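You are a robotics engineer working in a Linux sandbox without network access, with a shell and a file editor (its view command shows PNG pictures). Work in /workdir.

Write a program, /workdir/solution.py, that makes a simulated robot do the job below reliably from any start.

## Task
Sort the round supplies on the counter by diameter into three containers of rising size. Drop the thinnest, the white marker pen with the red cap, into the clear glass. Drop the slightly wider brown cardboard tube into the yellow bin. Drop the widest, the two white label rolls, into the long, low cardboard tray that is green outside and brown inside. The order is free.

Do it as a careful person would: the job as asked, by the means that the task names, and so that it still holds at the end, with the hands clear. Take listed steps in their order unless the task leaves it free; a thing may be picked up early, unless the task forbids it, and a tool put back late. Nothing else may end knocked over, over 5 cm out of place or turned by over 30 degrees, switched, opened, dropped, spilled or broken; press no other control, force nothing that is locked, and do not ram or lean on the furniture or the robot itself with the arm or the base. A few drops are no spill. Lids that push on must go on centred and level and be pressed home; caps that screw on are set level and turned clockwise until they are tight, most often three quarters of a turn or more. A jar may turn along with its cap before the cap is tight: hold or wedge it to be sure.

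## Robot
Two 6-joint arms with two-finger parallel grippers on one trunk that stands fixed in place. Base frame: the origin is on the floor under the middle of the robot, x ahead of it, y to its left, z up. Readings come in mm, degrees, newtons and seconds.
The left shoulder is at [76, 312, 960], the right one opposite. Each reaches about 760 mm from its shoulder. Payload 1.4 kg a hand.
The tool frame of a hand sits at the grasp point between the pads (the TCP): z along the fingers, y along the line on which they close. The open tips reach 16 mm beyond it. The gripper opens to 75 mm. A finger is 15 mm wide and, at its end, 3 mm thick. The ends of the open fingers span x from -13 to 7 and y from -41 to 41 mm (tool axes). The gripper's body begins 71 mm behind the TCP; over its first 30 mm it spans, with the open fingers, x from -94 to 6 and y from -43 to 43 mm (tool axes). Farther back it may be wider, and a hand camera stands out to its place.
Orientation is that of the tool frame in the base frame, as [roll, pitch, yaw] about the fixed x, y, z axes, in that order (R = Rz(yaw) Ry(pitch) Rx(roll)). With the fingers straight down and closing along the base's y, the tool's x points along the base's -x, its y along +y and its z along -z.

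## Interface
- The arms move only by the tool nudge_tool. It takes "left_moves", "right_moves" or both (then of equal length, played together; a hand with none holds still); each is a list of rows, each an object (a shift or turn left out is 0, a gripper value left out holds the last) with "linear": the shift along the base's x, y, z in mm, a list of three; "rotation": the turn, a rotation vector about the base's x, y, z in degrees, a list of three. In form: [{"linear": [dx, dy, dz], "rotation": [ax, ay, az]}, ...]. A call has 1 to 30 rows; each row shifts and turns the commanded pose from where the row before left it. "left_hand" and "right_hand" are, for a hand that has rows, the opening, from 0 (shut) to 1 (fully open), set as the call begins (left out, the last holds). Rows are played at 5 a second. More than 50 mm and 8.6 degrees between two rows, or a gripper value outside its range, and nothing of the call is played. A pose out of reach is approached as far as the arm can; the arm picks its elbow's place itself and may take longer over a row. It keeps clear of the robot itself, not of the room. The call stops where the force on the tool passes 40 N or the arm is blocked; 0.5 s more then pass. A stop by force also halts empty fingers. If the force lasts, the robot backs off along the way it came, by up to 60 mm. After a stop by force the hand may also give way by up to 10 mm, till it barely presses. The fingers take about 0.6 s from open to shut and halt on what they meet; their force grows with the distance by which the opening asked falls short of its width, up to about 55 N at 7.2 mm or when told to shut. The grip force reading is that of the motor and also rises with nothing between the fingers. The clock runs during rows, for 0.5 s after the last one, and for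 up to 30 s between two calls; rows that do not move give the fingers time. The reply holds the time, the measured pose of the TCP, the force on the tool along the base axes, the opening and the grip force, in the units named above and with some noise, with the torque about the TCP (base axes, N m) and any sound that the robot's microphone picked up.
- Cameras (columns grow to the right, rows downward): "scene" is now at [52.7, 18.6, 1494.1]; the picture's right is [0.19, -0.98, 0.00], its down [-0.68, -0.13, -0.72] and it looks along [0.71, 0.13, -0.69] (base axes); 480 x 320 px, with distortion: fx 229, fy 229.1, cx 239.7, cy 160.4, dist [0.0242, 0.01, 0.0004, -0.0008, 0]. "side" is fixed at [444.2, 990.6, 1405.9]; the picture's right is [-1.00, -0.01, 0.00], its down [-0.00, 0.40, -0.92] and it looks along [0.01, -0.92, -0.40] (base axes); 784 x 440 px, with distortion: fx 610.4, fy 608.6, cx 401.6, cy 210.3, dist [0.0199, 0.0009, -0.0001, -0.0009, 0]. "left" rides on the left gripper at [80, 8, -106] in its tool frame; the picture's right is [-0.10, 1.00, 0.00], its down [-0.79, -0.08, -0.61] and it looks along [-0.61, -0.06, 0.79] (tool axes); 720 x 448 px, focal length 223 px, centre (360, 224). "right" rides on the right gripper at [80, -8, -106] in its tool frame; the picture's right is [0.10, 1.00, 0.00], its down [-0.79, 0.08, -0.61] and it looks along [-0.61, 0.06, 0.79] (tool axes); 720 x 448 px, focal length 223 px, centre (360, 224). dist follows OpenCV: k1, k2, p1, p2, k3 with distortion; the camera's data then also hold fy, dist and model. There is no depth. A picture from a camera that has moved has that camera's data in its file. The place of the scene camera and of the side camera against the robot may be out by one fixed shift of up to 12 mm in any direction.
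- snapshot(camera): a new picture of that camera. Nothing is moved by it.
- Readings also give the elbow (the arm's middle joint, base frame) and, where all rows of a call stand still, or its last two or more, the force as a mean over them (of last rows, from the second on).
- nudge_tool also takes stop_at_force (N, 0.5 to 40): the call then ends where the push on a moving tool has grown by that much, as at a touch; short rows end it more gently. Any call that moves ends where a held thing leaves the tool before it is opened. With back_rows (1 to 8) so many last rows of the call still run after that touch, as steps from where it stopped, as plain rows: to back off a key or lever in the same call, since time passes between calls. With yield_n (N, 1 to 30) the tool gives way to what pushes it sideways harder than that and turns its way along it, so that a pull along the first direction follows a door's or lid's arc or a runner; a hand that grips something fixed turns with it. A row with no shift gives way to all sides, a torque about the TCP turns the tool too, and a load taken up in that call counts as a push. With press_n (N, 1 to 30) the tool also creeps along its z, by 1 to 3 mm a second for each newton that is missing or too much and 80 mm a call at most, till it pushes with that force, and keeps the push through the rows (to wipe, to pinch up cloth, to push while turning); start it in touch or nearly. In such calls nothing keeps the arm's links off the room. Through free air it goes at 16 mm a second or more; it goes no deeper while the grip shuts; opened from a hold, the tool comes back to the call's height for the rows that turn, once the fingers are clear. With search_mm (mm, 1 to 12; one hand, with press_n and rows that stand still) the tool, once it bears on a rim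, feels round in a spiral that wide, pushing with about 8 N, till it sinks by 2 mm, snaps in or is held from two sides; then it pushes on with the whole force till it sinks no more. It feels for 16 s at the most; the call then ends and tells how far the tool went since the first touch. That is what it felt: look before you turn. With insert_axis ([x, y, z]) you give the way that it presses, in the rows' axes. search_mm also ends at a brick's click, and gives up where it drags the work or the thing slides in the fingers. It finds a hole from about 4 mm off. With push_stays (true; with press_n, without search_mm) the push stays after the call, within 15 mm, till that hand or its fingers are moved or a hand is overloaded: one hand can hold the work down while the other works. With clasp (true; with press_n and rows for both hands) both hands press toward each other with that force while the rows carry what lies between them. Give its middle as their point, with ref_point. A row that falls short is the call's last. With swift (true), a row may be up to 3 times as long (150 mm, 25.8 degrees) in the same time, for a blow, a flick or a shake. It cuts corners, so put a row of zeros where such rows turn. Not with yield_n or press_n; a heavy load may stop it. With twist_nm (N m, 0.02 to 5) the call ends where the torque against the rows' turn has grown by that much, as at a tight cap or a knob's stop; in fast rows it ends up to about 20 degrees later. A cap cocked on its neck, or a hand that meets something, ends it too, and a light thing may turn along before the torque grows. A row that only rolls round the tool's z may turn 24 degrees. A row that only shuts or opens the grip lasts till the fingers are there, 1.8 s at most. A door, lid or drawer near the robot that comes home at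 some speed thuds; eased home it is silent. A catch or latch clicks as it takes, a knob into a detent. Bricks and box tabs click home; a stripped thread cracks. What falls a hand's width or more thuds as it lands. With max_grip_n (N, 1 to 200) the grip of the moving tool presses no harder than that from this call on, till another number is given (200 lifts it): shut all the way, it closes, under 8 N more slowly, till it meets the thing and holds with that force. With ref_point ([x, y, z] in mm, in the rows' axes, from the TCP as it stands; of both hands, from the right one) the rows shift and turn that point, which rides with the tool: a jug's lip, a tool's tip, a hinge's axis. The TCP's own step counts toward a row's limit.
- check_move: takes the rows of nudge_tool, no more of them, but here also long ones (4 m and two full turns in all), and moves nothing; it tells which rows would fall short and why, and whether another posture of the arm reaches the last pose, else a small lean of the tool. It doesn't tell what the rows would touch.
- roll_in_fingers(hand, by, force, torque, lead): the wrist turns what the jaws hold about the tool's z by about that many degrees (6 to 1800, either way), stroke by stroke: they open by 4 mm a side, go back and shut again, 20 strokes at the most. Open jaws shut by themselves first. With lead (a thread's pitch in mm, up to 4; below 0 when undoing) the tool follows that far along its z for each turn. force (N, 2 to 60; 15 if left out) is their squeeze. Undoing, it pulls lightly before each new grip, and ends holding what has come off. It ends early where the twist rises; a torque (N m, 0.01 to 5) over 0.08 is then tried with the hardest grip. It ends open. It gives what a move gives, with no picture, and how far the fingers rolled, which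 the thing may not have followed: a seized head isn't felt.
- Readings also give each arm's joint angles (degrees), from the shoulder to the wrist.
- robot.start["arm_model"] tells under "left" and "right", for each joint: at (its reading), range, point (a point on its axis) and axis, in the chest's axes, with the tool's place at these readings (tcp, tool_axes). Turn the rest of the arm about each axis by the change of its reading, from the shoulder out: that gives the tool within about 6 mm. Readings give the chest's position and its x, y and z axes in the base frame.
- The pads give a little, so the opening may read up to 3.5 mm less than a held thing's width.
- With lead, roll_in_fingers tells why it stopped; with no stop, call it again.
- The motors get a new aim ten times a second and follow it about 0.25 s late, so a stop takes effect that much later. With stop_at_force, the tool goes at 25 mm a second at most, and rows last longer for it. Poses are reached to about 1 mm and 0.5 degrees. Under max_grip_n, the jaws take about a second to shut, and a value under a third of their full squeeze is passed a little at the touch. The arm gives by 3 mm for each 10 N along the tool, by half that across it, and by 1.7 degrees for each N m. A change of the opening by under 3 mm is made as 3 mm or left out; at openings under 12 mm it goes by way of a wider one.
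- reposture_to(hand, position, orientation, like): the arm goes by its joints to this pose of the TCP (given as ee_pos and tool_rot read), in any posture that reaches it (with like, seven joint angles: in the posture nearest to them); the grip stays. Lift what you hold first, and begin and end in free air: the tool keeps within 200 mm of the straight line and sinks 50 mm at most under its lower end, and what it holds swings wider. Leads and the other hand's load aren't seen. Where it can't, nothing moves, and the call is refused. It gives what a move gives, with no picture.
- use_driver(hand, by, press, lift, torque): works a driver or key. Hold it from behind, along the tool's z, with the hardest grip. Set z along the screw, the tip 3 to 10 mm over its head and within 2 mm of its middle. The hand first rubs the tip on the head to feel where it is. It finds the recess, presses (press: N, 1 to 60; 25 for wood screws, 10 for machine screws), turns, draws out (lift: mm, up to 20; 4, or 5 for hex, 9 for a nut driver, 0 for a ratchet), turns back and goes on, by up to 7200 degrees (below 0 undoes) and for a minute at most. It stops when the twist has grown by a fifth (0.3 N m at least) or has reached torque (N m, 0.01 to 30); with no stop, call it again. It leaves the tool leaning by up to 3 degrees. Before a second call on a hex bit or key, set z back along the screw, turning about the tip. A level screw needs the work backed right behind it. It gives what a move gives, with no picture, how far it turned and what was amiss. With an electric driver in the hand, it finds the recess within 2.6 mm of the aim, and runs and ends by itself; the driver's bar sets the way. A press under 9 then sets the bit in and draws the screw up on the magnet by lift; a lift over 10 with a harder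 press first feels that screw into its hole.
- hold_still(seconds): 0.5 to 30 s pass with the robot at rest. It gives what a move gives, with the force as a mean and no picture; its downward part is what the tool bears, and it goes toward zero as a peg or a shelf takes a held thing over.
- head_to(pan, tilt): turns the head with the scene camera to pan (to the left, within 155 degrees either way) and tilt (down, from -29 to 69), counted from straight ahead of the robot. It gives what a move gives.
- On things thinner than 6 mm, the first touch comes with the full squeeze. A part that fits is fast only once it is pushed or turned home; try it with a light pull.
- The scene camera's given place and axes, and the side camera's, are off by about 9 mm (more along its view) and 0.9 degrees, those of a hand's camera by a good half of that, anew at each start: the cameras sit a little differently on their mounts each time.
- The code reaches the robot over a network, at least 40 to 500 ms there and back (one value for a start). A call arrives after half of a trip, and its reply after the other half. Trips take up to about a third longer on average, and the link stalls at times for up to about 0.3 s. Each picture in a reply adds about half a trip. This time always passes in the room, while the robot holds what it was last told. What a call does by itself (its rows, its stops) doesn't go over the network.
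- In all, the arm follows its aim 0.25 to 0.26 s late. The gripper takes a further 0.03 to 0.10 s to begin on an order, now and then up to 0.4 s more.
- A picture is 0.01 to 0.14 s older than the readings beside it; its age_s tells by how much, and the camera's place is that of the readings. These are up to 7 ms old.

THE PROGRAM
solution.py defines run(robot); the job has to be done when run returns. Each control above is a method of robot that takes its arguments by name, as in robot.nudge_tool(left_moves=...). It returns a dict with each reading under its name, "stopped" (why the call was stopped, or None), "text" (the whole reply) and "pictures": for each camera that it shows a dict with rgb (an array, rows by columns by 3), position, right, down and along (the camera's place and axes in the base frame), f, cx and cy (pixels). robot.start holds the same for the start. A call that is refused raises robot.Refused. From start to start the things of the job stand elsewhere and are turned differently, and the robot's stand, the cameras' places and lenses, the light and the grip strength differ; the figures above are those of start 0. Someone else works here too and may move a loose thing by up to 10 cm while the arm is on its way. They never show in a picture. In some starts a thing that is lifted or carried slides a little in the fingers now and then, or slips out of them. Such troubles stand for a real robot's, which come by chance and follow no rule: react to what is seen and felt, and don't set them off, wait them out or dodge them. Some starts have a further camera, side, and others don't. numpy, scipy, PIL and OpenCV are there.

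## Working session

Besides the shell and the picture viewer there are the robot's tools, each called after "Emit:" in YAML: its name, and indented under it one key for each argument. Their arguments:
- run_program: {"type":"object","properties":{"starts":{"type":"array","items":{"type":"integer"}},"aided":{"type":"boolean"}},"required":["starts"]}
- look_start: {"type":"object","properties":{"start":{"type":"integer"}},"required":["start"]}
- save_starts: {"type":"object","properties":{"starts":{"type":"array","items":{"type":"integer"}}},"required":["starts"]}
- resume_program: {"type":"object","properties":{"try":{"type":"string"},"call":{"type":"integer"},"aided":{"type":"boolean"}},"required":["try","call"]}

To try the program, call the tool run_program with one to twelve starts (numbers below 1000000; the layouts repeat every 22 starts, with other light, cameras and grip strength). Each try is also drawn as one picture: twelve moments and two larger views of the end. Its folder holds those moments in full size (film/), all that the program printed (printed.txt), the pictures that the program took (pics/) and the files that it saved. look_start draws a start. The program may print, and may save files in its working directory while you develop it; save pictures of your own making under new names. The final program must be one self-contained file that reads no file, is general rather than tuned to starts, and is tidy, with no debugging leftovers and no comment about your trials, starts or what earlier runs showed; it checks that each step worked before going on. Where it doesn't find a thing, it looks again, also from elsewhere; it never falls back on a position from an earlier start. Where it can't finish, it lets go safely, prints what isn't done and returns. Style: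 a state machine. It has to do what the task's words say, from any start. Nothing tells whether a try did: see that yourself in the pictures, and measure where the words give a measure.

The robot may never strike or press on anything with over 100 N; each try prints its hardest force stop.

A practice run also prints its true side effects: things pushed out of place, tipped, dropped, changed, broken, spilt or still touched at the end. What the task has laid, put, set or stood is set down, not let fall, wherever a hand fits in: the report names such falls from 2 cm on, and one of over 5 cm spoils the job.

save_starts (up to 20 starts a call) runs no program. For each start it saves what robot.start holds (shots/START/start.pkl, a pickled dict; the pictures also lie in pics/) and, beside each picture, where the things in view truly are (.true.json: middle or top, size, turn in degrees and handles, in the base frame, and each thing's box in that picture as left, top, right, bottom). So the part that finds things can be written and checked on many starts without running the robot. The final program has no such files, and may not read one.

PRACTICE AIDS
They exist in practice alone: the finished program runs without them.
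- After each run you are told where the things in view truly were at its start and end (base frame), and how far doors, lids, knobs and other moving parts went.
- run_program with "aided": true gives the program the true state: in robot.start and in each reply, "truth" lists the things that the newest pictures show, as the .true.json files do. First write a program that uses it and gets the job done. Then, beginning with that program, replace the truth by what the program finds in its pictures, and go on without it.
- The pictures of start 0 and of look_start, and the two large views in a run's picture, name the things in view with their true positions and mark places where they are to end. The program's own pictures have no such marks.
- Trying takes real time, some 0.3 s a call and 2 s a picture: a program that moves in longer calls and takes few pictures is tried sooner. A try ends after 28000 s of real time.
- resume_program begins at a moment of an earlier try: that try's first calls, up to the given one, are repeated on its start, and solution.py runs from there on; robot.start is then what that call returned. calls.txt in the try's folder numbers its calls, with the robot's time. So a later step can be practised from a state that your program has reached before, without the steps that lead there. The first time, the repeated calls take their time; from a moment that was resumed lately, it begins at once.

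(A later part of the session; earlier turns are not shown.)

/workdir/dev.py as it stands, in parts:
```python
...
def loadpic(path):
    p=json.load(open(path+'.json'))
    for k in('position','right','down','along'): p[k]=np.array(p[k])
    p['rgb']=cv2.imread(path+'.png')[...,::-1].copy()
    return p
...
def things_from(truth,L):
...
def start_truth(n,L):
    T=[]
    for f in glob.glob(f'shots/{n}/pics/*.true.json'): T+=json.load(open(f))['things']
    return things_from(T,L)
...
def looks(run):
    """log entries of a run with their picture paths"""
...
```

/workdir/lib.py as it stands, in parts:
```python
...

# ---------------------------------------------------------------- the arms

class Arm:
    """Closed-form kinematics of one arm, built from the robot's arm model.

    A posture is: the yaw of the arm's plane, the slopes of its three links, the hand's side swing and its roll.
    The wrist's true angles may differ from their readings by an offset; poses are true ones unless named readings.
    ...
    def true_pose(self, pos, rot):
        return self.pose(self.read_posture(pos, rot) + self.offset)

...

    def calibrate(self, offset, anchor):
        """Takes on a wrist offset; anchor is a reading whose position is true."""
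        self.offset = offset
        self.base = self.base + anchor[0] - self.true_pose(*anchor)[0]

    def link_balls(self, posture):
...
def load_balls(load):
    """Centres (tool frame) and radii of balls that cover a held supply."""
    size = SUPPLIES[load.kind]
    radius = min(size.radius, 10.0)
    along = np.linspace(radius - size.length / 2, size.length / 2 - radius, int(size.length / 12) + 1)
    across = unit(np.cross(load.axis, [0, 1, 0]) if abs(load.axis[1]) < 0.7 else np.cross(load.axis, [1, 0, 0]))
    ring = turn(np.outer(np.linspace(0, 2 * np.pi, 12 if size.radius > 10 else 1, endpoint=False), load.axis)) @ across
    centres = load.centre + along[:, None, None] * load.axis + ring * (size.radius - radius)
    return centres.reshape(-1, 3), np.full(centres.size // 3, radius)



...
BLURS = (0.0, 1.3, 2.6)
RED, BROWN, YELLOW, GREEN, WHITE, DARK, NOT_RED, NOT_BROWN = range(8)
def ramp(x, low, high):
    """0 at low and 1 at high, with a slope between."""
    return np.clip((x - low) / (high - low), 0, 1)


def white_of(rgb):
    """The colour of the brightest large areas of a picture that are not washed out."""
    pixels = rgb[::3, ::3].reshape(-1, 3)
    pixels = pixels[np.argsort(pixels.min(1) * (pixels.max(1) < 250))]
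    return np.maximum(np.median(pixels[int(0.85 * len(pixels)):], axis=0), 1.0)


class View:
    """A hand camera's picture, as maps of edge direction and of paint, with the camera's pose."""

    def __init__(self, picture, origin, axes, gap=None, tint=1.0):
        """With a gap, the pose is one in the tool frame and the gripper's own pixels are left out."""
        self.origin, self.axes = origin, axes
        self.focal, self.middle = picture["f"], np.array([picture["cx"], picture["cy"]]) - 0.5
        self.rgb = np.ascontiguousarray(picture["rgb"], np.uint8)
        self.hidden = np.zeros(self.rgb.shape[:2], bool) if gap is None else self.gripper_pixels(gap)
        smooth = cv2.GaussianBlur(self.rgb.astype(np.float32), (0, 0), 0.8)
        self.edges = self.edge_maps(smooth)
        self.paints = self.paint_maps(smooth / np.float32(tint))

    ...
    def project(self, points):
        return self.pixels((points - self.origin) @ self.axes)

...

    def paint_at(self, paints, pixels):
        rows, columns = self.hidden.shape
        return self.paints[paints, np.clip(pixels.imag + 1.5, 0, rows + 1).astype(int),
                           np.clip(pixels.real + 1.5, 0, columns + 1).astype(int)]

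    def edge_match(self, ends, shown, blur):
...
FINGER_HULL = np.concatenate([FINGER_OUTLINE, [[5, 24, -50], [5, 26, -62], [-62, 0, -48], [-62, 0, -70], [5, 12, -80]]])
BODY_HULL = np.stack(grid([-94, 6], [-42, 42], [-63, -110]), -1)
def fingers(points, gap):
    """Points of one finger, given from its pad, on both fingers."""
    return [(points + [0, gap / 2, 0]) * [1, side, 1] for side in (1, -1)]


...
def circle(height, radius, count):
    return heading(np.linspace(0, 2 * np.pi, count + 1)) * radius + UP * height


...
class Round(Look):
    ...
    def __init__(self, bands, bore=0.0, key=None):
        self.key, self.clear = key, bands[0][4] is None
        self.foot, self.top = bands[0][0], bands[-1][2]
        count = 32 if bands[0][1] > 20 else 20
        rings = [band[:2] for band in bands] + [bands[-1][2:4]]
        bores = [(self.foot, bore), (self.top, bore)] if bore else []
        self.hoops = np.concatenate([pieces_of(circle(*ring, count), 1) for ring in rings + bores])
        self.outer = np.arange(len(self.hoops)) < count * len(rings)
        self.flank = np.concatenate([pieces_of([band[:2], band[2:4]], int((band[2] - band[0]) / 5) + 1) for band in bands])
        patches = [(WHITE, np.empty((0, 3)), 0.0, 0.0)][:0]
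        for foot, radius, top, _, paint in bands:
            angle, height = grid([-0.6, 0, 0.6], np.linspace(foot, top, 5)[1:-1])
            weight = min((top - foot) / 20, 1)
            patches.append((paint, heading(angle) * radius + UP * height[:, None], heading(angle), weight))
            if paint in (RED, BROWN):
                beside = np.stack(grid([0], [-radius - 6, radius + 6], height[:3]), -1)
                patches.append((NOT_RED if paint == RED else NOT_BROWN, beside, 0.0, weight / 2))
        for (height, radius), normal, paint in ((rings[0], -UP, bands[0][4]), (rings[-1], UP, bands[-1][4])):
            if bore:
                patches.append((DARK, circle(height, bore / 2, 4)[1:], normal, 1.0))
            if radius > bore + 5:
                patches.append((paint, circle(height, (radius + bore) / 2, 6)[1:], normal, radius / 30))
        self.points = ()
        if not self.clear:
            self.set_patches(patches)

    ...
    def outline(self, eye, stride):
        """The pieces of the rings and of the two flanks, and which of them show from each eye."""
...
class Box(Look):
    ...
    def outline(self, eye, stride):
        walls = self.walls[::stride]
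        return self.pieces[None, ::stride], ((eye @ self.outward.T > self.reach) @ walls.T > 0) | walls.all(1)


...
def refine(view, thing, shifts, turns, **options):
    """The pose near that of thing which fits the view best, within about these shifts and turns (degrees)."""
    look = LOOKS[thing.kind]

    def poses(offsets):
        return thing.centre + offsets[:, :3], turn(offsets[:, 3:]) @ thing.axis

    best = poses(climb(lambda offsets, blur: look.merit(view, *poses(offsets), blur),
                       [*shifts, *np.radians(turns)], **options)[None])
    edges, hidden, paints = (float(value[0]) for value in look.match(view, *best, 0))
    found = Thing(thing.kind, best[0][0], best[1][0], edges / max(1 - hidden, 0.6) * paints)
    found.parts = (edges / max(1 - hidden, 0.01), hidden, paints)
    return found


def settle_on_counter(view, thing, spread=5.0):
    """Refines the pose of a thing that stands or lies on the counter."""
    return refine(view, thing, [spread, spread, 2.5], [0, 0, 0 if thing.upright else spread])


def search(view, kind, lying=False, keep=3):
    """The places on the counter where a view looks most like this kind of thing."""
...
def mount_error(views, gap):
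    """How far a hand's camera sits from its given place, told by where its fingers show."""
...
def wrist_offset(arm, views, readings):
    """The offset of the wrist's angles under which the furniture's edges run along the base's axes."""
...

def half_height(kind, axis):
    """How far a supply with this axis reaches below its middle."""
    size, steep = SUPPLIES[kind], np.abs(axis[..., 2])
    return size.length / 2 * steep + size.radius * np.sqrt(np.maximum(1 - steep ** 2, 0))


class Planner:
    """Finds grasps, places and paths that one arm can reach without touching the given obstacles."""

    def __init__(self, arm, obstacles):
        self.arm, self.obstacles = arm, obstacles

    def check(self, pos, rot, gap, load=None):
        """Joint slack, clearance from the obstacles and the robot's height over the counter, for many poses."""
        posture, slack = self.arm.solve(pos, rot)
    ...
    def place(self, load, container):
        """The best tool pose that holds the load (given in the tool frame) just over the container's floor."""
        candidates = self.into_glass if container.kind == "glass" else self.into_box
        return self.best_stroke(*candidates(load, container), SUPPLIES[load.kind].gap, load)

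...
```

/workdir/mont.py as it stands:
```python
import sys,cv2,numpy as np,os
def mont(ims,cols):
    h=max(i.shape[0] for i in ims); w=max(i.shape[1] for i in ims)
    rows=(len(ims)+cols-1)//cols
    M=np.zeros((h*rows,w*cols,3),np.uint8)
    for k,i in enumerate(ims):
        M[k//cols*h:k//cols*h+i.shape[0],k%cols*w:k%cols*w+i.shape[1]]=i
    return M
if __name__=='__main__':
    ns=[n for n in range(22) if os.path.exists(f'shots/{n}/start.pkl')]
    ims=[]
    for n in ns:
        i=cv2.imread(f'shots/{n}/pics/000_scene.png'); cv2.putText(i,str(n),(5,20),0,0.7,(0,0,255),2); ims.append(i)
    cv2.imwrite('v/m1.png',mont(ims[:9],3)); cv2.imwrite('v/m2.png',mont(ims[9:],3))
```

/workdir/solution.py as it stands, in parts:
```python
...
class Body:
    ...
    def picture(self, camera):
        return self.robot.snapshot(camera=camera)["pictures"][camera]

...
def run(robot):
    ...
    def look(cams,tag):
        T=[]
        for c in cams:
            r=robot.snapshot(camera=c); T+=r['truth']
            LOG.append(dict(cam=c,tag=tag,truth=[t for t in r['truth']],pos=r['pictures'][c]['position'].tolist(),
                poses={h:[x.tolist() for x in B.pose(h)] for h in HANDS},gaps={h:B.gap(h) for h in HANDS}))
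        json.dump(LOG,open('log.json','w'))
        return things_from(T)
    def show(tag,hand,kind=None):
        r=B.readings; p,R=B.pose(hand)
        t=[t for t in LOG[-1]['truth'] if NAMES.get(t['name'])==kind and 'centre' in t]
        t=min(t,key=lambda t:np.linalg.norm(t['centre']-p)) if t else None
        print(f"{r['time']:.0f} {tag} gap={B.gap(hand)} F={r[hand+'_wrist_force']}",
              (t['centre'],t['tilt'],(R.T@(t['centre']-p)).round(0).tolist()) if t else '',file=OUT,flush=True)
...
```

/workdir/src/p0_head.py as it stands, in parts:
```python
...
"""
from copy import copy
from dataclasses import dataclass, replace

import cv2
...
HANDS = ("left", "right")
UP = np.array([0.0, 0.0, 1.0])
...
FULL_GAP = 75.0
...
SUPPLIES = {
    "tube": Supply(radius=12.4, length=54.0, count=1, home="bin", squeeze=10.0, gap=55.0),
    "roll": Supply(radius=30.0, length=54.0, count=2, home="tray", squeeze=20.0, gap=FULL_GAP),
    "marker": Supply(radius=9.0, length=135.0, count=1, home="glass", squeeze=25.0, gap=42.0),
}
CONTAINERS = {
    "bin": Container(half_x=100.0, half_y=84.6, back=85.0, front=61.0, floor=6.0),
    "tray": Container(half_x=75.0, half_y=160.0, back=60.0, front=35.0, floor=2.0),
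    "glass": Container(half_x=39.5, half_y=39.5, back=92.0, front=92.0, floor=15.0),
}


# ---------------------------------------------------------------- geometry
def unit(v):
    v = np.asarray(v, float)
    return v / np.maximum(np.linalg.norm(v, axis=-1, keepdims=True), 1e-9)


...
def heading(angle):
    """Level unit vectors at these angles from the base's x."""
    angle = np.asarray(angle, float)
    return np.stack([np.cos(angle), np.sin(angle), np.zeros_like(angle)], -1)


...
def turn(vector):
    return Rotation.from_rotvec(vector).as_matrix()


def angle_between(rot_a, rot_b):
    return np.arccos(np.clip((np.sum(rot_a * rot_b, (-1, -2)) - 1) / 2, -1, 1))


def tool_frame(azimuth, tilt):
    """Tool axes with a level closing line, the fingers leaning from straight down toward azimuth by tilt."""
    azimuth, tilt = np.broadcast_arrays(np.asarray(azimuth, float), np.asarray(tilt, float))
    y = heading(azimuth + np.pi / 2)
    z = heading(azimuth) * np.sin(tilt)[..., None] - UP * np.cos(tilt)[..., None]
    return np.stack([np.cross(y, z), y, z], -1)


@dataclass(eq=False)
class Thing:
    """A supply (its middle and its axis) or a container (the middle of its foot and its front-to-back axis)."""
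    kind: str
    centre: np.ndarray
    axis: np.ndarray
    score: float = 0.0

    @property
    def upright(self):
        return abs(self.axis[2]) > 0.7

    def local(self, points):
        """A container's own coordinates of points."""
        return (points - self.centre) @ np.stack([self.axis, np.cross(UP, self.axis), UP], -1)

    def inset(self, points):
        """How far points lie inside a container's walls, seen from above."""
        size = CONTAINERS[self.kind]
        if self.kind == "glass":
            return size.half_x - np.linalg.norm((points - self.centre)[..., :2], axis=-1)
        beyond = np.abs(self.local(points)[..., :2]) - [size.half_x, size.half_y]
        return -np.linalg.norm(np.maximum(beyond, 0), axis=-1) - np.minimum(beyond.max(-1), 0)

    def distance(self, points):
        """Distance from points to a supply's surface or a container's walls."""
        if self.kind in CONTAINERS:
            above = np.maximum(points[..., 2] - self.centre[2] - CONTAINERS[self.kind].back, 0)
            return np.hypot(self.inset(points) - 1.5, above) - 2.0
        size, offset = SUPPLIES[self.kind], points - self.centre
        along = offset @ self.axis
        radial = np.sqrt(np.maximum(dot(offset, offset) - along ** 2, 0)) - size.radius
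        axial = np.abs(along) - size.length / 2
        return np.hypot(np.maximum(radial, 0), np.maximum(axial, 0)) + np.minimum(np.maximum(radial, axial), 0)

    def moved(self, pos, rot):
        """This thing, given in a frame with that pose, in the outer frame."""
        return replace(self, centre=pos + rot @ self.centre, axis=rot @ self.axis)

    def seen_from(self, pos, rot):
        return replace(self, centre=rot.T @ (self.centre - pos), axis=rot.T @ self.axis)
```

View /workdir/runs/009_start1/film.png

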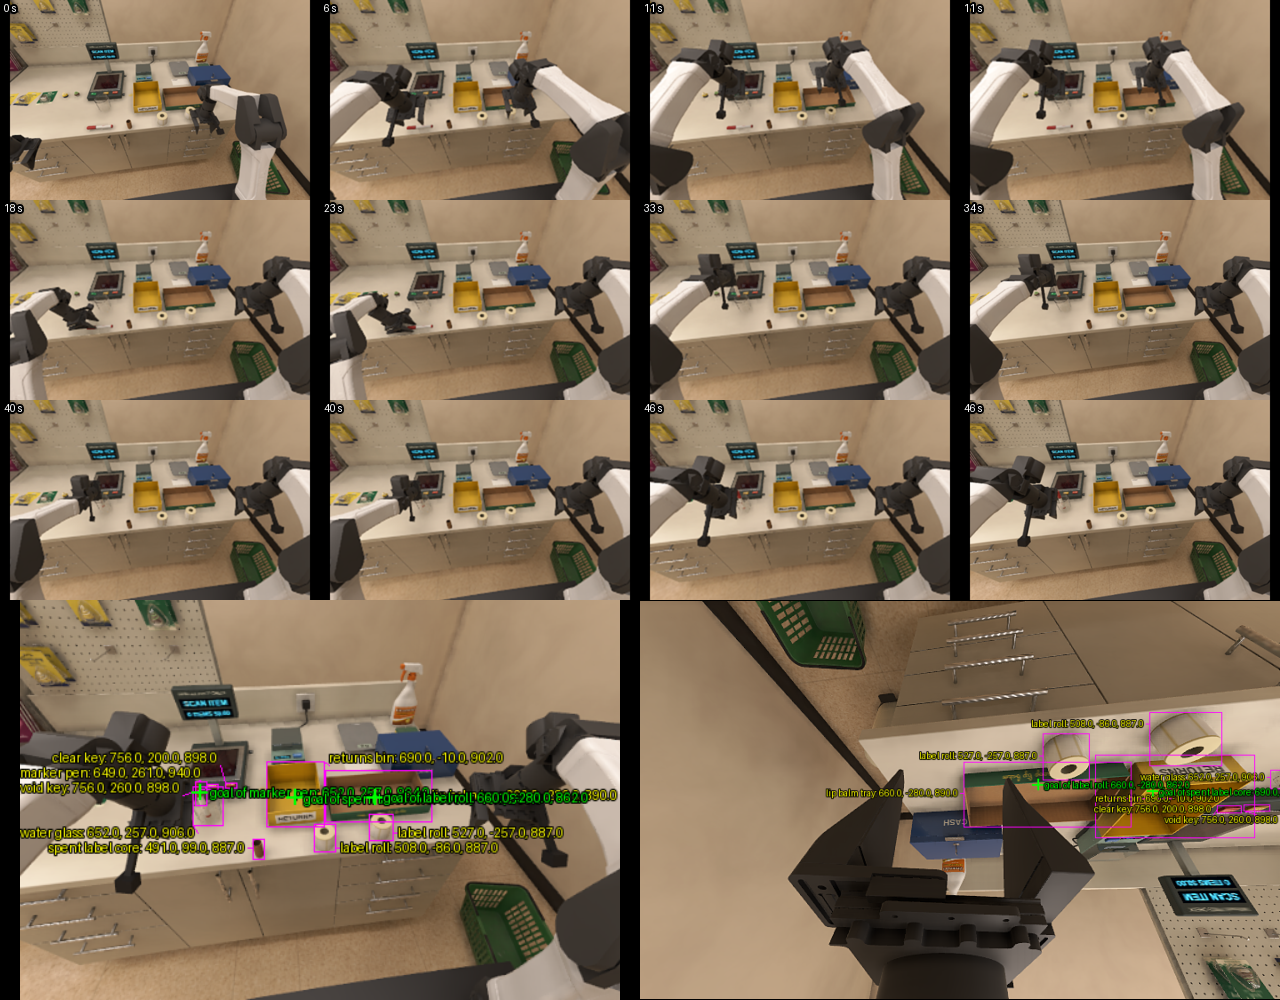

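```bash
cd /workdir; mkdir -p old; cp -r src old/src_v1; python3 - <<'E'
import re
def sub(path,a,b,cnt=1):
    s=open(path).read(); assert s.count(a)>=1,(path,a); open(path,'w').write(s.replace(a,b,cnt))
h='src/p0_head.py'
sub(h,'''from copy import copy
from dataclasses import dataclass, replace
''','''from collections import Counter
from copy import copy
from dataclasses import dataclass, replace
from enum import Enum, auto
''')
s=open(h).read()
a=s.index('@dataclass(eq=False)'); 
s=s[:a]+'''@dataclass(eq=False)
class Thing:
    """A supply (its middle and its axis), the glass (its foot and UP) or a box (its foot and its front-to-back axis)."""
    kind: str
    centre: np.ndarray
    axis: np.ndarray
    score: float = 0.0

    @property
    def upright(self):
        return abs(self.axis[2]) > 0.7

    def frame(self):
        """Its own axes, as columns."""
        if self.kind in BOXES:
            return np.stack([self.axis, np.cross(UP, self.axis), UP], -1)
        across = unit(np.cross(self.axis, np.eye(3)[np.argmin(np.abs(self.axis))]))
        return np.stack([across, np.cross(self.axis, across), self.axis], -1)

    def hull(self):
        """Points round its two ends."""
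        ring = heading(np.linspace(0, 2 * np.pi, 16, endpoint=False))
        if self.kind in SUPPLIES:
            size = SUPPLIES[self.kind]
            ring, heights = ring * size.radius, (-size.length / 2, size.length / 2)
        else:
            size = CONTAINERS[self.kind]
            ring = ring / np.abs(ring).max(1, keepdims=True) if self.kind in BOXES else ring
            ring, heights = ring * [size.half_x, size.half_y, 0], (0, size.back)
        return self.centre + np.concatenate([ring + UP * height for height in heights]) @ self.frame().T

    def inset(self, points):
        """How far points lie inside a supply, or inside a container's walls as seen from above."""
        x, y, z = np.moveaxis((points - self.centre) @ self.frame(), -1, 0)
        if self.kind in SUPPLIES:
            size = SUPPLIES[self.kind]
            a, b = np.hypot(x, y) - size.radius, np.abs(z) - size.length / 2
        elif self.kind in BOXES:
            size = CONTAINERS[self.kind]
            a, b = np.abs(x) - size.half_x, np.abs(y) - size.half_y
        else:
            return CONTAINERS[self.kind].half_x - np.hypot(x, y)
        return -np.hypot(np.maximum(a, 0), np.maximum(b, 0)) - np.minimum(np.maximum(a, b), 0)

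    def distance(self, points):
        """Distance from points to a supply's surface or a container's walls."""
        if self.kind in SUPPLIES:
            return -self.inset(points)
        above = np.maximum(points[..., 2] - self.centre[2] - CONTAINERS[self.kind].back, 0)
        return np.hypot(self.inset(points) - 1.5, above) - 2.0

    def can_hold(self, other):
        if self.kind == "glass":
            return other.kind == "marker" and other.upright
        return self.kind in BOXES and other.kind in SUPPLIES

    def holds(self, other):
        return self.can_hold(other) and self.inset(other.centre) > 0

    def clashes(self, other):
        """Whether the two would have to share their room."""
        if self.can_hold(other) or other.can_hold(self):
            return False
        return any(a.inset(b.centre + (b.hull() - b.centre) * np.array([0, 0.4, 0.75])[:, None, None]).max() > 0
                   for a, b in ((self, other), (other, self)))

    def apart(self, other):
        """How far two sightings of one kind lie apart, counting a turn as well."""
        along = self.axis @ other.axis
        along = along if self.kind in BOXES else abs(along)
        return np.linalg.norm(self.centre - other.centre) + 50 * np.arccos(np.clip(along, -1, 1))

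    def moved(self, pos, rot):
        """This thing, given in a frame with that pose, in the outer frame."""
        return replace(self, centre=pos + rot @ self.centre, axis=rot @ self.axis)

    def seen_from(self, pos, rot):
        return replace(self, centre=rot.T @ (self.centre - pos), axis=rot.T @ self.axis)


def half_height(kind, axis):
    """How far a supply with this axis reaches below its middle."""
    size, steep = SUPPLIES[kind], np.abs(axis[..., 2])
    return size.length / 2 * steep + size.radius * np.sqrt(np.maximum(1 - steep ** 2, 0))
'''
s=s.replace('''floor=15.0),
}
''','''floor=15.0),
}
BOXES = ("bin", "tray")
''')
open(h,'w').write(s)
a='src/p1_arm.py'
sub(a,'''    across = unit(np.cross(load.axis, [0, 1, 0]) if abs(load.axis[1]) < 0.7 else np.cross(load.axis, [1, 0, 0]))
    ring = turn(np.outer(np.linspace(0, 2 * np.pi, 12 if size.radius > 10 else 1, endpoint=False), load.axis)) @ across
''','''    ring = heading(np.linspace(0, 2 * np.pi, 12 if size.radius > radius else 1, endpoint=False)) @ load.frame().T
''')
p='src/p2_plan.py'
s=open(p).read(); i=s.index('def half_height'); j=s.index('class Planner'); open(p,'w').write(s[:i]+s[j:])
v='src/p2_see.py'
s=open(v).read()
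i=s.index('    def __init__(self, picture, origin'); j=s.index('    def moved(self, pos, rot):')
s=s[:i]+'''    def __init__(self, picture, origin, axes, tint):
        self.origin, self.axes = origin, axes
        self.focal, self.middle = picture["f"], np.array([picture["cx"], picture["cy"]]) - 0.5
        self.rgb = np.ascontiguousarray(picture["rgb"], np.uint8)
        self.hidden = np.zeros(self.rgb.shape[:2], bool)
        smooth = cv2.GaussianBlur(self.rgb.astype(np.float32), (0, 0), 0.8)
        self.edges = self.edge_maps(smooth)
        self.paints = self.paint_maps(smooth / np.float32(tint))

    @staticmethod
    def edge_maps(smooth):
        """For each blur: the doubled direction of the slope, evened out in contrast, and a flag for hidden pixels."""
        doubled = ((cv2.Sobel(smooth, cv2.CV_32F, 1, 0) + 1j * cv2.Sobel(smooth, cv2.CV_32F, 0, 1)) ** 2).sum(-1)
        strength = np.sqrt(np.abs(doubled)) + 1e-3
        level = 1.2 * cv2.GaussianBlur(strength, (0, 0), 3) + 1.5 * np.median(strength) + 8
        doubled *= np.tanh(strength / level) / strength ** 2
        field = np.dstack([doubled.real, doubled.imag, np.zeros_like(strength)])
        fields = [cv2.GaussianBlur(field, (0, 0), blur) * np.hypot(1, blur / 2) if blur else field for blur in BLURS]
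        return [field.astype(np.float32) for field in fields]

    @staticmethod
    def paint_maps(balanced):
        """How much each pixel looks like each paint, with a border of one half all round."""
        hue, chroma, value = cv2.split(cv2.cvtColor(balanced, cv2.COLOR_RGB2HSV))
        hue, value = (hue + 60) % 360 - 60, value / max(np.percentile(balanced.min(-1), 93), 1)
        red = ramp(np.abs(hue), 19, 11) * ramp(chroma, 0.2, 0.35)
        brown = ramp(np.abs(hue - 28), 12, 7) * ramp(chroma, 0.22, 0.35) * ramp(chroma, 0.85, 0.72)
        yellow = ramp(np.abs(hue - 46), 14, 9) * ramp(chroma, 0.25, 0.42)
        green = ramp(np.abs(hue - 120), 65, 48) * ramp(chroma, 0.08, 0.18) * ramp(value, 0.8, 0.65)
        white = ramp(chroma, 0.32, 0.22) * ramp(value, 0.35, 0.52)
        maps = np.stack([red, brown, yellow, green, white, ramp(value, 0.68, 0.5), 1 - red, 1 - brown])
        return np.pad(maps, ((0, 0), (1, 1), (1, 1)), constant_values=0.5)

    def without(self, *hulls):
        """This view with the pixels hidden that bodies with these corner points cover."""
        mask = np.zeros(self.hidden.shape, np.uint8)
        for hull in hulls:
            pixels = self.project(hull)
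            cv2.fillConvexPoly(mask, cv2.convexHull(np.int32(np.stack([pixels.real, pixels.imag], -1).round())), 1)
        view = copy(self)
        view.hidden = self.hidden | (cv2.dilate(mask, np.ones((7, 7), np.uint8)) > 0)
        view.edges = [np.where(view.hidden[..., None], np.float32([0, 0, 1]), edges) for edges in self.edges]
        view.paints = np.where(np.pad(view.hidden, 1), np.float32(0.5), self.paints)
        return view

'''+s[j:]
s=s.replace('''    def paint_at(self, paints, pixels):
        rows, columns = self.hidden.shape
        return self.paints[paints, np.clip(pixels.imag + 1.5, 0, rows + 1).astype(int),
                           np.clip(pixels.real + 1.5, 0, columns + 1).astype(int)]
''','''    def cells(self, pixels):
        """Rows and columns of pixels in a map with a border."""
        rows, columns = self.hidden.shape
        return np.clip(pixels.imag + 1.5, 0, rows + 1).astype(int), np.clip(pixels.real + 1.5, 0, columns + 1).astype(int)

    def paint_at(self, paints, pixels):
        return self.paints[(paints, *self.cells(pixels))]

    def hides(self, points):
        """Which points lie outside the picture or behind what is hidden."""
        return np.pad(self.hidden, 1, constant_values=True)[self.cells(self.project(points))]
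''')
s=s.replace("patches = [(WHITE, np.empty((0, 3)), 0.0, 0.0)][:0]","patches = []")
s=s.replace('''    found = Thing(thing.kind, best[0][0], best[1][0], edges / max(1 - hidden, 0.6) * paints)
    found.parts = (edges / max(1 - hidden, 0.01), hidden, paints)
    return found
''','''    return Thing(thing.kind, best[0][0], best[1][0], edges / max(1 - hidden, 0.6) * paints)
''')
open(v,'w').write(s+'\n')
E
cat > src/p3_body.py <<'E'


# ---------------------------------------------------------------- moving and looking

ROW_SHIFT = 36.0
ROW_TURN = np.radians(6.5)
MAX_ROWS = 30
TOUCH_FORCE = 15.0
STILL = {"linear": [0.0, 0.0, 0.0], "rotation": [0.0, 0.0, 0.0]}


class Body:
    """The robot in true poses: plays paths, works the fingers and takes pictures."""

    def __init__(self, robot):
        self.robot, self.readings = robot, robot.start
        chest = np.array(robot.start["chest position"], float)
        self.arms = {hand: Arm(hand, robot.start["arm_model"][hand], chest) for hand in HANDS}
        self.mounts = dict.fromkeys(HANDS, 0.0)
        self.tints = dict.fromkeys(HANDS, 1.0)

    def reading(self, hand):
        rot = Rotation.from_euler("xyz", self.readings[f"{hand}_tool_rot"], degrees=True).as_matrix()
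        return np.array(self.readings[f"{hand}_ee_pos"], float), rot

    def pose(self, hand):
        return self.arms[hand].true_pose(*self.reading(hand))

    def gap(self, hand):
        return float(self.readings[f"{hand}_finger_gap"])

    def shoot(self, hand):
        """A new picture from a hand's camera, with the reading of the tool's pose."""
        reply = self.robot.snapshot(camera=hand)
        self.readings = {**self.readings, **reply}
        return reply["pictures"][hand], self.reading(hand)

    def develop(self, hand, picture, reading):
        """A picture as a view in the tool frame."""
        pos, rot = reading
        axes = np.stack([picture["right"], picture["down"], picture["along"]], 1)
        return View(picture, rot.T @ (picture["position"] - pos) + self.mounts[hand], rot.T @ axes, self.tints[hand])

    def gripper(self, hand):
        return fingers(FINGER_HULL, self.gap(hand)) + [BODY_HULL]

    def tool_view(self, hand):
        return self.develop(hand, *self.shoot(hand)).without(*self.gripper(hand))

    def view(self, hand):
        return self.tool_view(hand).moved(*self.pose(hand))

    def calibrate(self, hand, shots):
        """Learns from a hand's pictures of the room its camera's colour cast and mount, and its wrist's offset."""
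        arm = self.arms[hand]
        white = np.mean([white_of(picture["rgb"]) for picture, _ in shots[1:]], 0)
        self.tints[hand] = white / white.mean()
        self.mounts[hand] = mount_error([self.develop(hand, *shot) for shot in shots], self.gap(hand))
        views = [self.develop(hand, *shot).without(*self.gripper(hand)) for shot in shots]
        arm.calibrate(wrist_offset(arm, views, [reading for _, reading in shots]))

    def follow(self, paths, pace=1.0, **options):
        """Moves each hand through its poses with a soft start and stop; true if nothing stopped the move."""
        tracks = {}
        for hand, path in paths.items():
            pos, rot = self.arms[hand].reading(*path)
            effort = np.maximum(np.linalg.norm(np.diff(pos, axis=0), axis=1) / ROW_SHIFT,
                                angle_between(rot[1:], rot[:-1]) / ROW_TURN)
            tracks[hand] = pos, rot, np.concatenate([[0], np.cumsum(effort / pace + 1e-6)])
        count = int(np.ceil(max(effort[-1] for _, _, effort in tracks.values()))) + 2
        speed = np.minimum(np.minimum(np.arange(count), np.arange(count)[::-1]) + 1, 3)
        progress = np.concatenate([[0], np.cumsum(speed)]) / speed.sum()
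        rows = {}
        for hand, (pos, rot, effort) in tracks.items():
            at = np.minimum(progress * effort[-1], effort[-1])
            shifts = np.diff([np.interp(at, effort, pos[:, i]) for i in range(3)], axis=1).T
            frames = Slerp(effort, Rotation.from_matrix(rot))(at)
            turns = (frames[1:] * frames[:-1].inv()).as_rotvec(degrees=True)
            rows[f"{hand}_moves"] = [{"linear": s.tolist(), "rotation": t.tolist()}
                                     for s, t in zip(shifts, turns)] + [STILL] * 2
        for first in range(0, count + 2, MAX_ROWS):
            batch = {name: moves[first:first + MAX_ROWS] for name, moves in rows.items()}
            self.readings = self.robot.nudge_tool(**batch, **options)
            if self.readings["stopped"]:
                print(f"A move was stopped: {self.readings['stopped']}")
                self.readings = self.robot.hold_still(seconds=1.0)
                return False
        return True

    def line(self, hand, pos, rot):
        """The straight path from where a hand is to a pose."""
        return tuple(np.array(pair) for pair in zip(self.pose(hand), (pos, rot)))

    def straight(self, hand, pos, rot, **options):
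        return self.follow({hand: self.line(hand, pos, rot)}, 0.5, **options)

    def settle(self, hand, pos, rot, within=2.0):
        """Takes out what joint friction has left between a hand and this pose."""
        for _ in range(3):
            now = self.pose(hand)
            if np.linalg.norm(pos - now[0]) < within and angle_between(rot, now[1]) < 0.012 * within:
                break
            if not self.straight(hand, pos, rot):
                return False
        return True

    def feel_to(self, hand, pos, rot):
        """Goes slowly to a pose; false if it touches something on the way."""
        return self.straight(hand, pos, rot, stop_at_force=TOUCH_FORCE)

    def grip(self, hand, gap, **options):
        """Sets the opening and waits for the fingers."""
        self.readings = self.robot.nudge_tool(
            **{f"{hand}_moves": [STILL] * 2, f"{hand}_hand": float(np.clip(gap / FULL_GAP, 0, 1))}, **options)
E
python3 - <<'E'
def sub(path,a,b,cnt=1):
    s=open(path).read(); assert s.count(a)>=1,(path,a); open(path,'w').write(s.replace(a,b,cnt))
sub('/workdir/src/p1_arm.py','''    def calibrate(self, offset, anchor):
        """Takes on a wrist offset; anchor is a reading whose position is true."""
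        self.offset = offset
        self.base = self.base + anchor[0] - self.true_pose(*anchor)[0]
''','''    def calibrate(self, offset):
        """Takes on a wrist offset, such that the tool's place reads true in the arm's rest pose."""
        rest = self.model_base + REST_POSE
        self.offset = offset
        self.base = self.base + rest - self.true_pose(rest, tool_frame(0.0, 0.0))[0]
''')
sub('/workdir/src/p1_arm.py','''the arms

class Arm:''','''the arms

REST_POSE = np.array([340.0, 0.0, 885.0])


class Arm:''')
E
cat > src/p2_scene.py <<'E'


# ---------------------------------------------------------------- what is where

COUNTS = {**dict.fromkeys(CONTAINERS, 1), **{kind: size.count for kind, size in SUPPLIES.items()}}
LIKELY, SURE = 0.33, 0.55
SAME_PLACE = 18.0
MAX_MOVE = 140.0


def marker_in(view, glass):
    """The best fits of a marker that stands in the glass, with its cap up and with its cap down."""
    middle = glass.centre + UP * (CONTAINERS["glass"].floor + SUPPLIES["marker"].length / 2 - 4)
    return [refine(view, Thing("marker", middle, axis), [7, 7, 3], [20, 20, 0], count=600) for axis in (UP, -UP)]


def agreed(sightings):
    """Things as the sightings of several views together tell them, the most credible first."""
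    things = []
    for thing in (thing for found in sightings for thing in found):
        alike = [max((other for other in found if other.apart(thing) < SAME_PLACE), key=lambda other: other.score,
                     default=replace(thing, score=0.0)) for found in sightings]
        scores = np.array([max(other.score, 0.0) for other in alike])
        if scores.max() <= thing.score:
            centre = np.average([other.centre for other in alike], axis=0, weights=scores ** 4 + 1e-9)
            things.append(replace(thing, centre=centre, score=np.average(np.sort(scores)[-2:], weights=[1, 2])))
    return sorted(things, key=lambda thing: -thing.score)


class Scene:
    """What is known of the supplies and the containers."""

    def __init__(self):
        self.things = []

    def of_kind(self, kind):
        return [thing for thing in self.things if thing.kind == kind]

    def home(self, kind):
        """The container in which this kind of supply belongs, if it has been found."""
        return next(iter(self.of_kind(SUPPLIES[kind].home)), None)

    def is_sorted(self, thing):
        home = thing.kind in SUPPLIES and self.home(thing.kind)
        return bool(home) and home.holds(thing)

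    def missing(self):
        return [kind for kind, count in COUNTS.items() if len(self.of_kind(kind)) < count]

    def has_room(self, thing, instead_of=None):
        return not any(thing.clashes(other) for other in self.things if other is not instead_of)

    def admit(self, candidates):
        for thing in candidates:
            if thing.score > LIKELY and thing.kind in self.missing() and self.has_room(thing):
                self.things.append(thing)

    def overturned(self, view, kind):
        """Sightings of a supply that isn't in its usual pose: lying, or for the marker, standing in the glass."""
        if kind != "marker":
            return search(view, kind, lying=True)
        return [thing for glass in self.of_kind("glass") for thing in marker_in(view, glass)]

    def rebuild(self, views):
        """Finds everything anew; what was seen in its container is taken to stay there unless it shows elsewhere."""
        stowed = [thing.seen_from(self.home(thing.kind).centre, self.home(thing.kind).frame())
                  for thing in self.things if self.is_sorted(thing)]
        found = [thing for kind in COUNTS for thing in agreed([search(view, kind, kind == "marker") for view in views])]
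        self.things = []
        self.admit(thing for thing in sorted(found, key=lambda thing: -thing.score)
                   if thing.kind in CONTAINERS or thing.score > SURE or all(thing.kind != s.kind for s in stowed))
        self.admit(thing.moved(self.home(thing.kind).centre, self.home(thing.kind).frame())
                   for thing in stowed if self.home(thing.kind))
        self.admit(found)
        for kind in set(self.missing()) & set(SUPPLIES):
            self.admit(agreed([self.overturned(view, kind) for view in views]))

    def track(self, view, thing):
        """Where a known thing shows in a view, be it moved; None if it doesn't show."""
        found = [settle_on_counter(view, thing)]
        if found[0].score < SURE:
            found += [other for other in search(view, thing.kind, thing.kind in SUPPLIES and not thing.upright)
                      if np.linalg.norm(other.centre - thing.centre) < MAX_MOVE and self.has_room(other, thing)
                      and other.score > found[0].score + 0.05]
        best = max(found, key=lambda other: other.score)
        return best if best.score > LIKELY else None

    def update(self, thing, found):
        """Puts a thing, and what it holds, at its new place."""
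        for held in [other for other in self.things if thing.holds(other)]:
            carried = held.seen_from(thing.centre, thing.frame()).moved(found.centre, found.frame())
            held.centre, held.axis = carried.centre, carried.axis
        thing.centre, thing.axis = found.centre, found.axis
E
cat > build.sh <<'E'
#!/bin/bash
# ./build.sh        -> lib.py only;  ./build.sh dev -> solution.py with logger;  ./build.sh final -> plain solution.py
cd /workdir
cat src/p0_head.py src/p1_arm.py src/p2_see.py src/p2_scene.py src/p2_plan.py src/p3_body.py src/p4_job.py > lib.py
[ "$1" = dev ] && cat lib.py src/x_log.py > solution.py
[ "$1" = final ] && cp lib.py solution.py
exit 0
E
touch src/p4_job.py; ./build.sh
cat > data.py <<'E'
"""calibrated views of logged runs (dev only)"""
from dev import *
import lib as L
from lib import *
class Fake:
    def __init__(s,start): s.start=start
def setread(B,h,rd,gap):
    B.readings=dict(B.readings); B.readings[h+'_ee_pos']=rd[0]; B.readings[h+'_tool_rot']=Rotation.from_matrix(rd[1]).as_euler('xyz',degrees=True); B.readings[h+'_finger_gap']=gap
def load_run(run,tags=None):
    s=int(run.split('start')[1]); LK=looks(run)
    S=pickle.load(open(f'shots/{s}/start.pkl','rb')); B=Body(Fake(S))
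    out=[]
    for h in HANDS:
        mine=[l for l in LK if l['cam']==h]
        rds=[tuple(map(np.array,l['poses'][h])) for l in mine]
        cf=f'{run}/calib2_{h}.pkl'
        if not os.path.exists(cf):
            B.calibrate(h,[(S['pictures'][h],B.reading(h))]+[(loadpic(l['file']),q) for l,q in zip(mine[:2],rds)])
            pickle.dump((B.mounts[h],B.tints[h],B.arms[h]),open(cf,'wb'))
        B.mounts[h],B.tints[h],B.arms[h]=pickle.load(open(cf,'rb'))
        for l,rd in zip(mine,rds):
            if tags and l['tag'] not in tags: continue
            setread(B,h,rd,l['gaps'][h]); v=B.develop(h,loadpic(l['file']),rd).without(*B.gripper(h))
            l['tool']=B.pose(h); l['tview']=v; l['view']=v.moved(*l['tool']); l['off']=np.degrees(B.arms[h].offset[3:]); l['mount']=B.mounts[h]; l['run']=run; l['arm']=B.arms[h]
            l['things']=things_from(l['truth'],L); out.append(l)
    return out
def draw(im,v,look,centre,axis,col=(255,0,255),k=1,o=(0,0)):
    F=look.frames(unit(v.origin-centre)[None],axis[None]); P,sh=look.outline((F[0]@(v.origin-centre))[None],1)
    P=P[0] if P.ndim==4 else P
    for (a,b),s in zip(v.project(centre+P@F[0]),sh[0]):
        if s and a.real>-500 and b.real>-500:
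            m=(a+b)/2; cv2.circle(im,(int(((m.real+.5-o[0])*k-.5)*16),int(((m.imag+.5-o[1])*k-.5)*16)),12,col,-1,cv2.LINE_AA,4)
SHOTS=[s for s in range(40) if s%22 not in(3,13,21)]
E
cat > t_merge.py <<'E'
from data import *
import time
np.set_printoptions(suppress=True,precision=1,linewidth=200)
for s in (1,2,4,5,6,7):
    Ls=load_run(f'runs/009_start{s}',['V1','V2']); views=[l['view'] for l in Ls]; T=start_truth(s,L)
    for h,l in zip(HANDS,Ls[::2]):
        m,o=pickle.load(open(f'runs/009_start{s}/calib_{h}.pkl','rb')); print('  calib diff',l['mount']-m,l['off']-np.degrees(o[3:]),end='')
    print()
    t0=time.time(); sc=Scene(); sc.rebuild(views); dt=time.time()-t0
    print(s,'%.1fs'%dt,sc.missing(),' '.join('%s %.2f/%.0f'%(t.kind,t.score,min(t.apart(u) for u in T if u.kind==t.kind)) for t in sc.things))
    o=[]
    for k,ly in [(k,k=='marker') for k in COUNTS]+[('tube',1),('roll',1)]:
        F=[f for f in agreed([search(v,k,ly) for v in views]) if min(f.apart(u) for u in T if u.kind==k)>20]
        G=[f for f in F if sc.has_room(f)]
        o.append('%s%s %.2f/%.2f'%(k,'L'*ly,F[0].score if F else 0,G[0].score if G else 0))
    print('   false',' '.join(o))
E
python3 t_merge.py
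```

```text
  calib diff [-0.  -0.   0.1] [-0.   0.1 -0. ]  calib diff [-0.   0.  -0.1] [-0.  0. -0.]
1 2.0s [] tube 0.87/1 roll 0.79/1 roll 0.74/1 tray 0.73/4 bin 0.67/3 marker 0.64/3 glass 0.49/2
   false bin 0.27/0.00 tray 0.31/0.00 glass 0.31/0.31 tube 0.28/0.28 roll 0.16/0.16 markerL 0.18/0.18 tubeL 0.54/0.26 rollL 0.34/0.33
  calib diff [-0.2  0.   0.3] [-0.  0. -0.]  calib diff [-0.1 -0.1  0.2] [-0. -0.  0.]
2 2.1s [] roll 0.82/1 roll 0.78/1 tray 0.69/5 bin 0.66/4 glass 0.61/3 tube 0.54/2 marker 0.39/4
   false bin 0.23/0.00 tray 0.39/0.00 glass 0.27/0.27 tube 0.21/0.21 roll 0.16/0.16 markerL 0.18/0.18 tubeL 0.24/0.24 rollL 0.30/0.30
  calib diff [-0.  -0.   0.1] [ 0.  0. -0.]  calib diff [ 0.1 -0.1 -0.2] [-0. -0.  0.]
4 2.0s [] tube 0.85/5 roll 0.81/1 tray 0.76/4 roll 0.72/2 marker 0.63/1 bin 0.62/3 glass 0.37/724
   false bin 0.21/0.00 tray 0.27/0.00 glass 0.37/0.24 tube 0.24/0.24 roll 0.18/0.18 markerL 0.29/0.24 tubeL 0.39/0.39 rollL 0.35/0.35
  calib diff [-0.1 -0.   0.1] [-0.   0.1 -0. ]  calib diff [-0. -0. -0.] [ 0.  0. -0.]
5 2.2s [] tube 0.83/2 roll 0.81/1 bin 0.71/4 tray 0.69/4 marker 0.69/4 glass 0.61/2 roll 0.52/3
   false bin 0.21/0.00 tray 0.24/0.00 glass 0.33/0.33 tube 0.25/0.25 roll 0.19/0.19 markerL 0.18/0.18 tubeL 0.34/0.25 rollL 0.34/0.34
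  calib diff [-0.   0.1 -0.3] [ 0. -0.  0.]  calib diff [-0.1 -0.1  0.5] [ 0.  0. -0.]
6 2.2s [] roll 0.79/1 tray 0.78/4 tube 0.73/3 marker 0.67/1 bin 0.67/2 glass 0.60/4 roll 0.60/5
   false bin 0.30/0.00 tray 0.27/0.00 glass 0.25/0.25 tube 0.25/0.25 roll 0.15/0.15 markerL 0.21/0.21 tubeL 0.54/0.37 rollL 0.32/0.32
  calib diff [-0.2  0.1 -0. ] [0. 0. 0.]  calib diff [-0.2 -0.   0.4] [ 0. -0.  0.]
7 2.1s [] tube 0.88/5 roll 0.80/1 tray 0.72/3 bin 0.67/3 glass 0.53/3 roll 0.52/3 marker 0.47/1
   false bin 0.32/0.00 tray 0.24/0.00 glass 0.26/0.25 tube 0.20/0.20 roll 0.23/0.14 markerL 0.27/0.27 tubeL 0.52/0.23 rollL 0.33/0.33
```

```bash
cd /workdir; cat > t_g.py <<'E'
from data import *
from mont import mont
np.set_printoptions(suppress=True,precision=1,linewidth=200)
s=4
Ls=load_run(f'runs/009_start{s}',['V1','V2']); T=start_truth(s,L); g=[t for t in T if t.kind=='glass'][0]; print(g.centre); ims=[]
for l in Ls:
    v=l['view']; im=v.rgb[...,::-1].copy(); F=search(v,'glass'); print(l['cam'],l['tag'],[(f.centre,round(f.score,2)) for f in F],settle_on_counter(v,g))
    for f in F: draw(im,v,LOOKS['glass'],f.centre,f.axis)
    ims.append(im[::-1,::-1])
cv2.imwrite('v/a.png',mont(ims,2))
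E
python3 t_g.py
```

```text
[630. 146. 860.]
left V1 [(array([ 466.3, -207.7,  857.7]), 0.28), (array([396.4, -67.3, 861.4]), 0.34), (array([ 724.1, -568.5,  860.7]), 0.33)] Thing(kind='glass', centre=array([632.2, 146.9, 860.9]), axis=array([0., 0., 1.]), score=0.41698318213330837)
left V2 [(array([633. , 145. , 858.1]), 0.43), (array([551.4, 259.1, 857.7]), 0.26), (array([568.5,  50. , 860.4]), 0.26)] Thing(kind='glass', centre=array([633.6, 145.1, 857.2]), axis=array([0., 0., 1.]), score=0.44719645380973816)
right V1 [(array([ 726.3, -574.1,  862.9]), 0.38), (array([777.3,  47.6, 858.5]), 0.23), (array([699.3, 223. , 863.1]), 0.25)] Thing(kind='glass', centre=array([625.9, 145.4, 862.2]), axis=array([0., 0., 1.]), score=0.3159123659133911)
right V2 [(array([525.6, 118.3, 862.1]), 0.3), (array([793.2, 630.2, 862.3]), 0.36), (array([762.3, 569.5, 861.1]), 0.35)] Thing(kind='glass', centre=array([630.6, 145.7, 861.6]), axis=array([0., 0., 1.]), score=0.3228835165500641)
```

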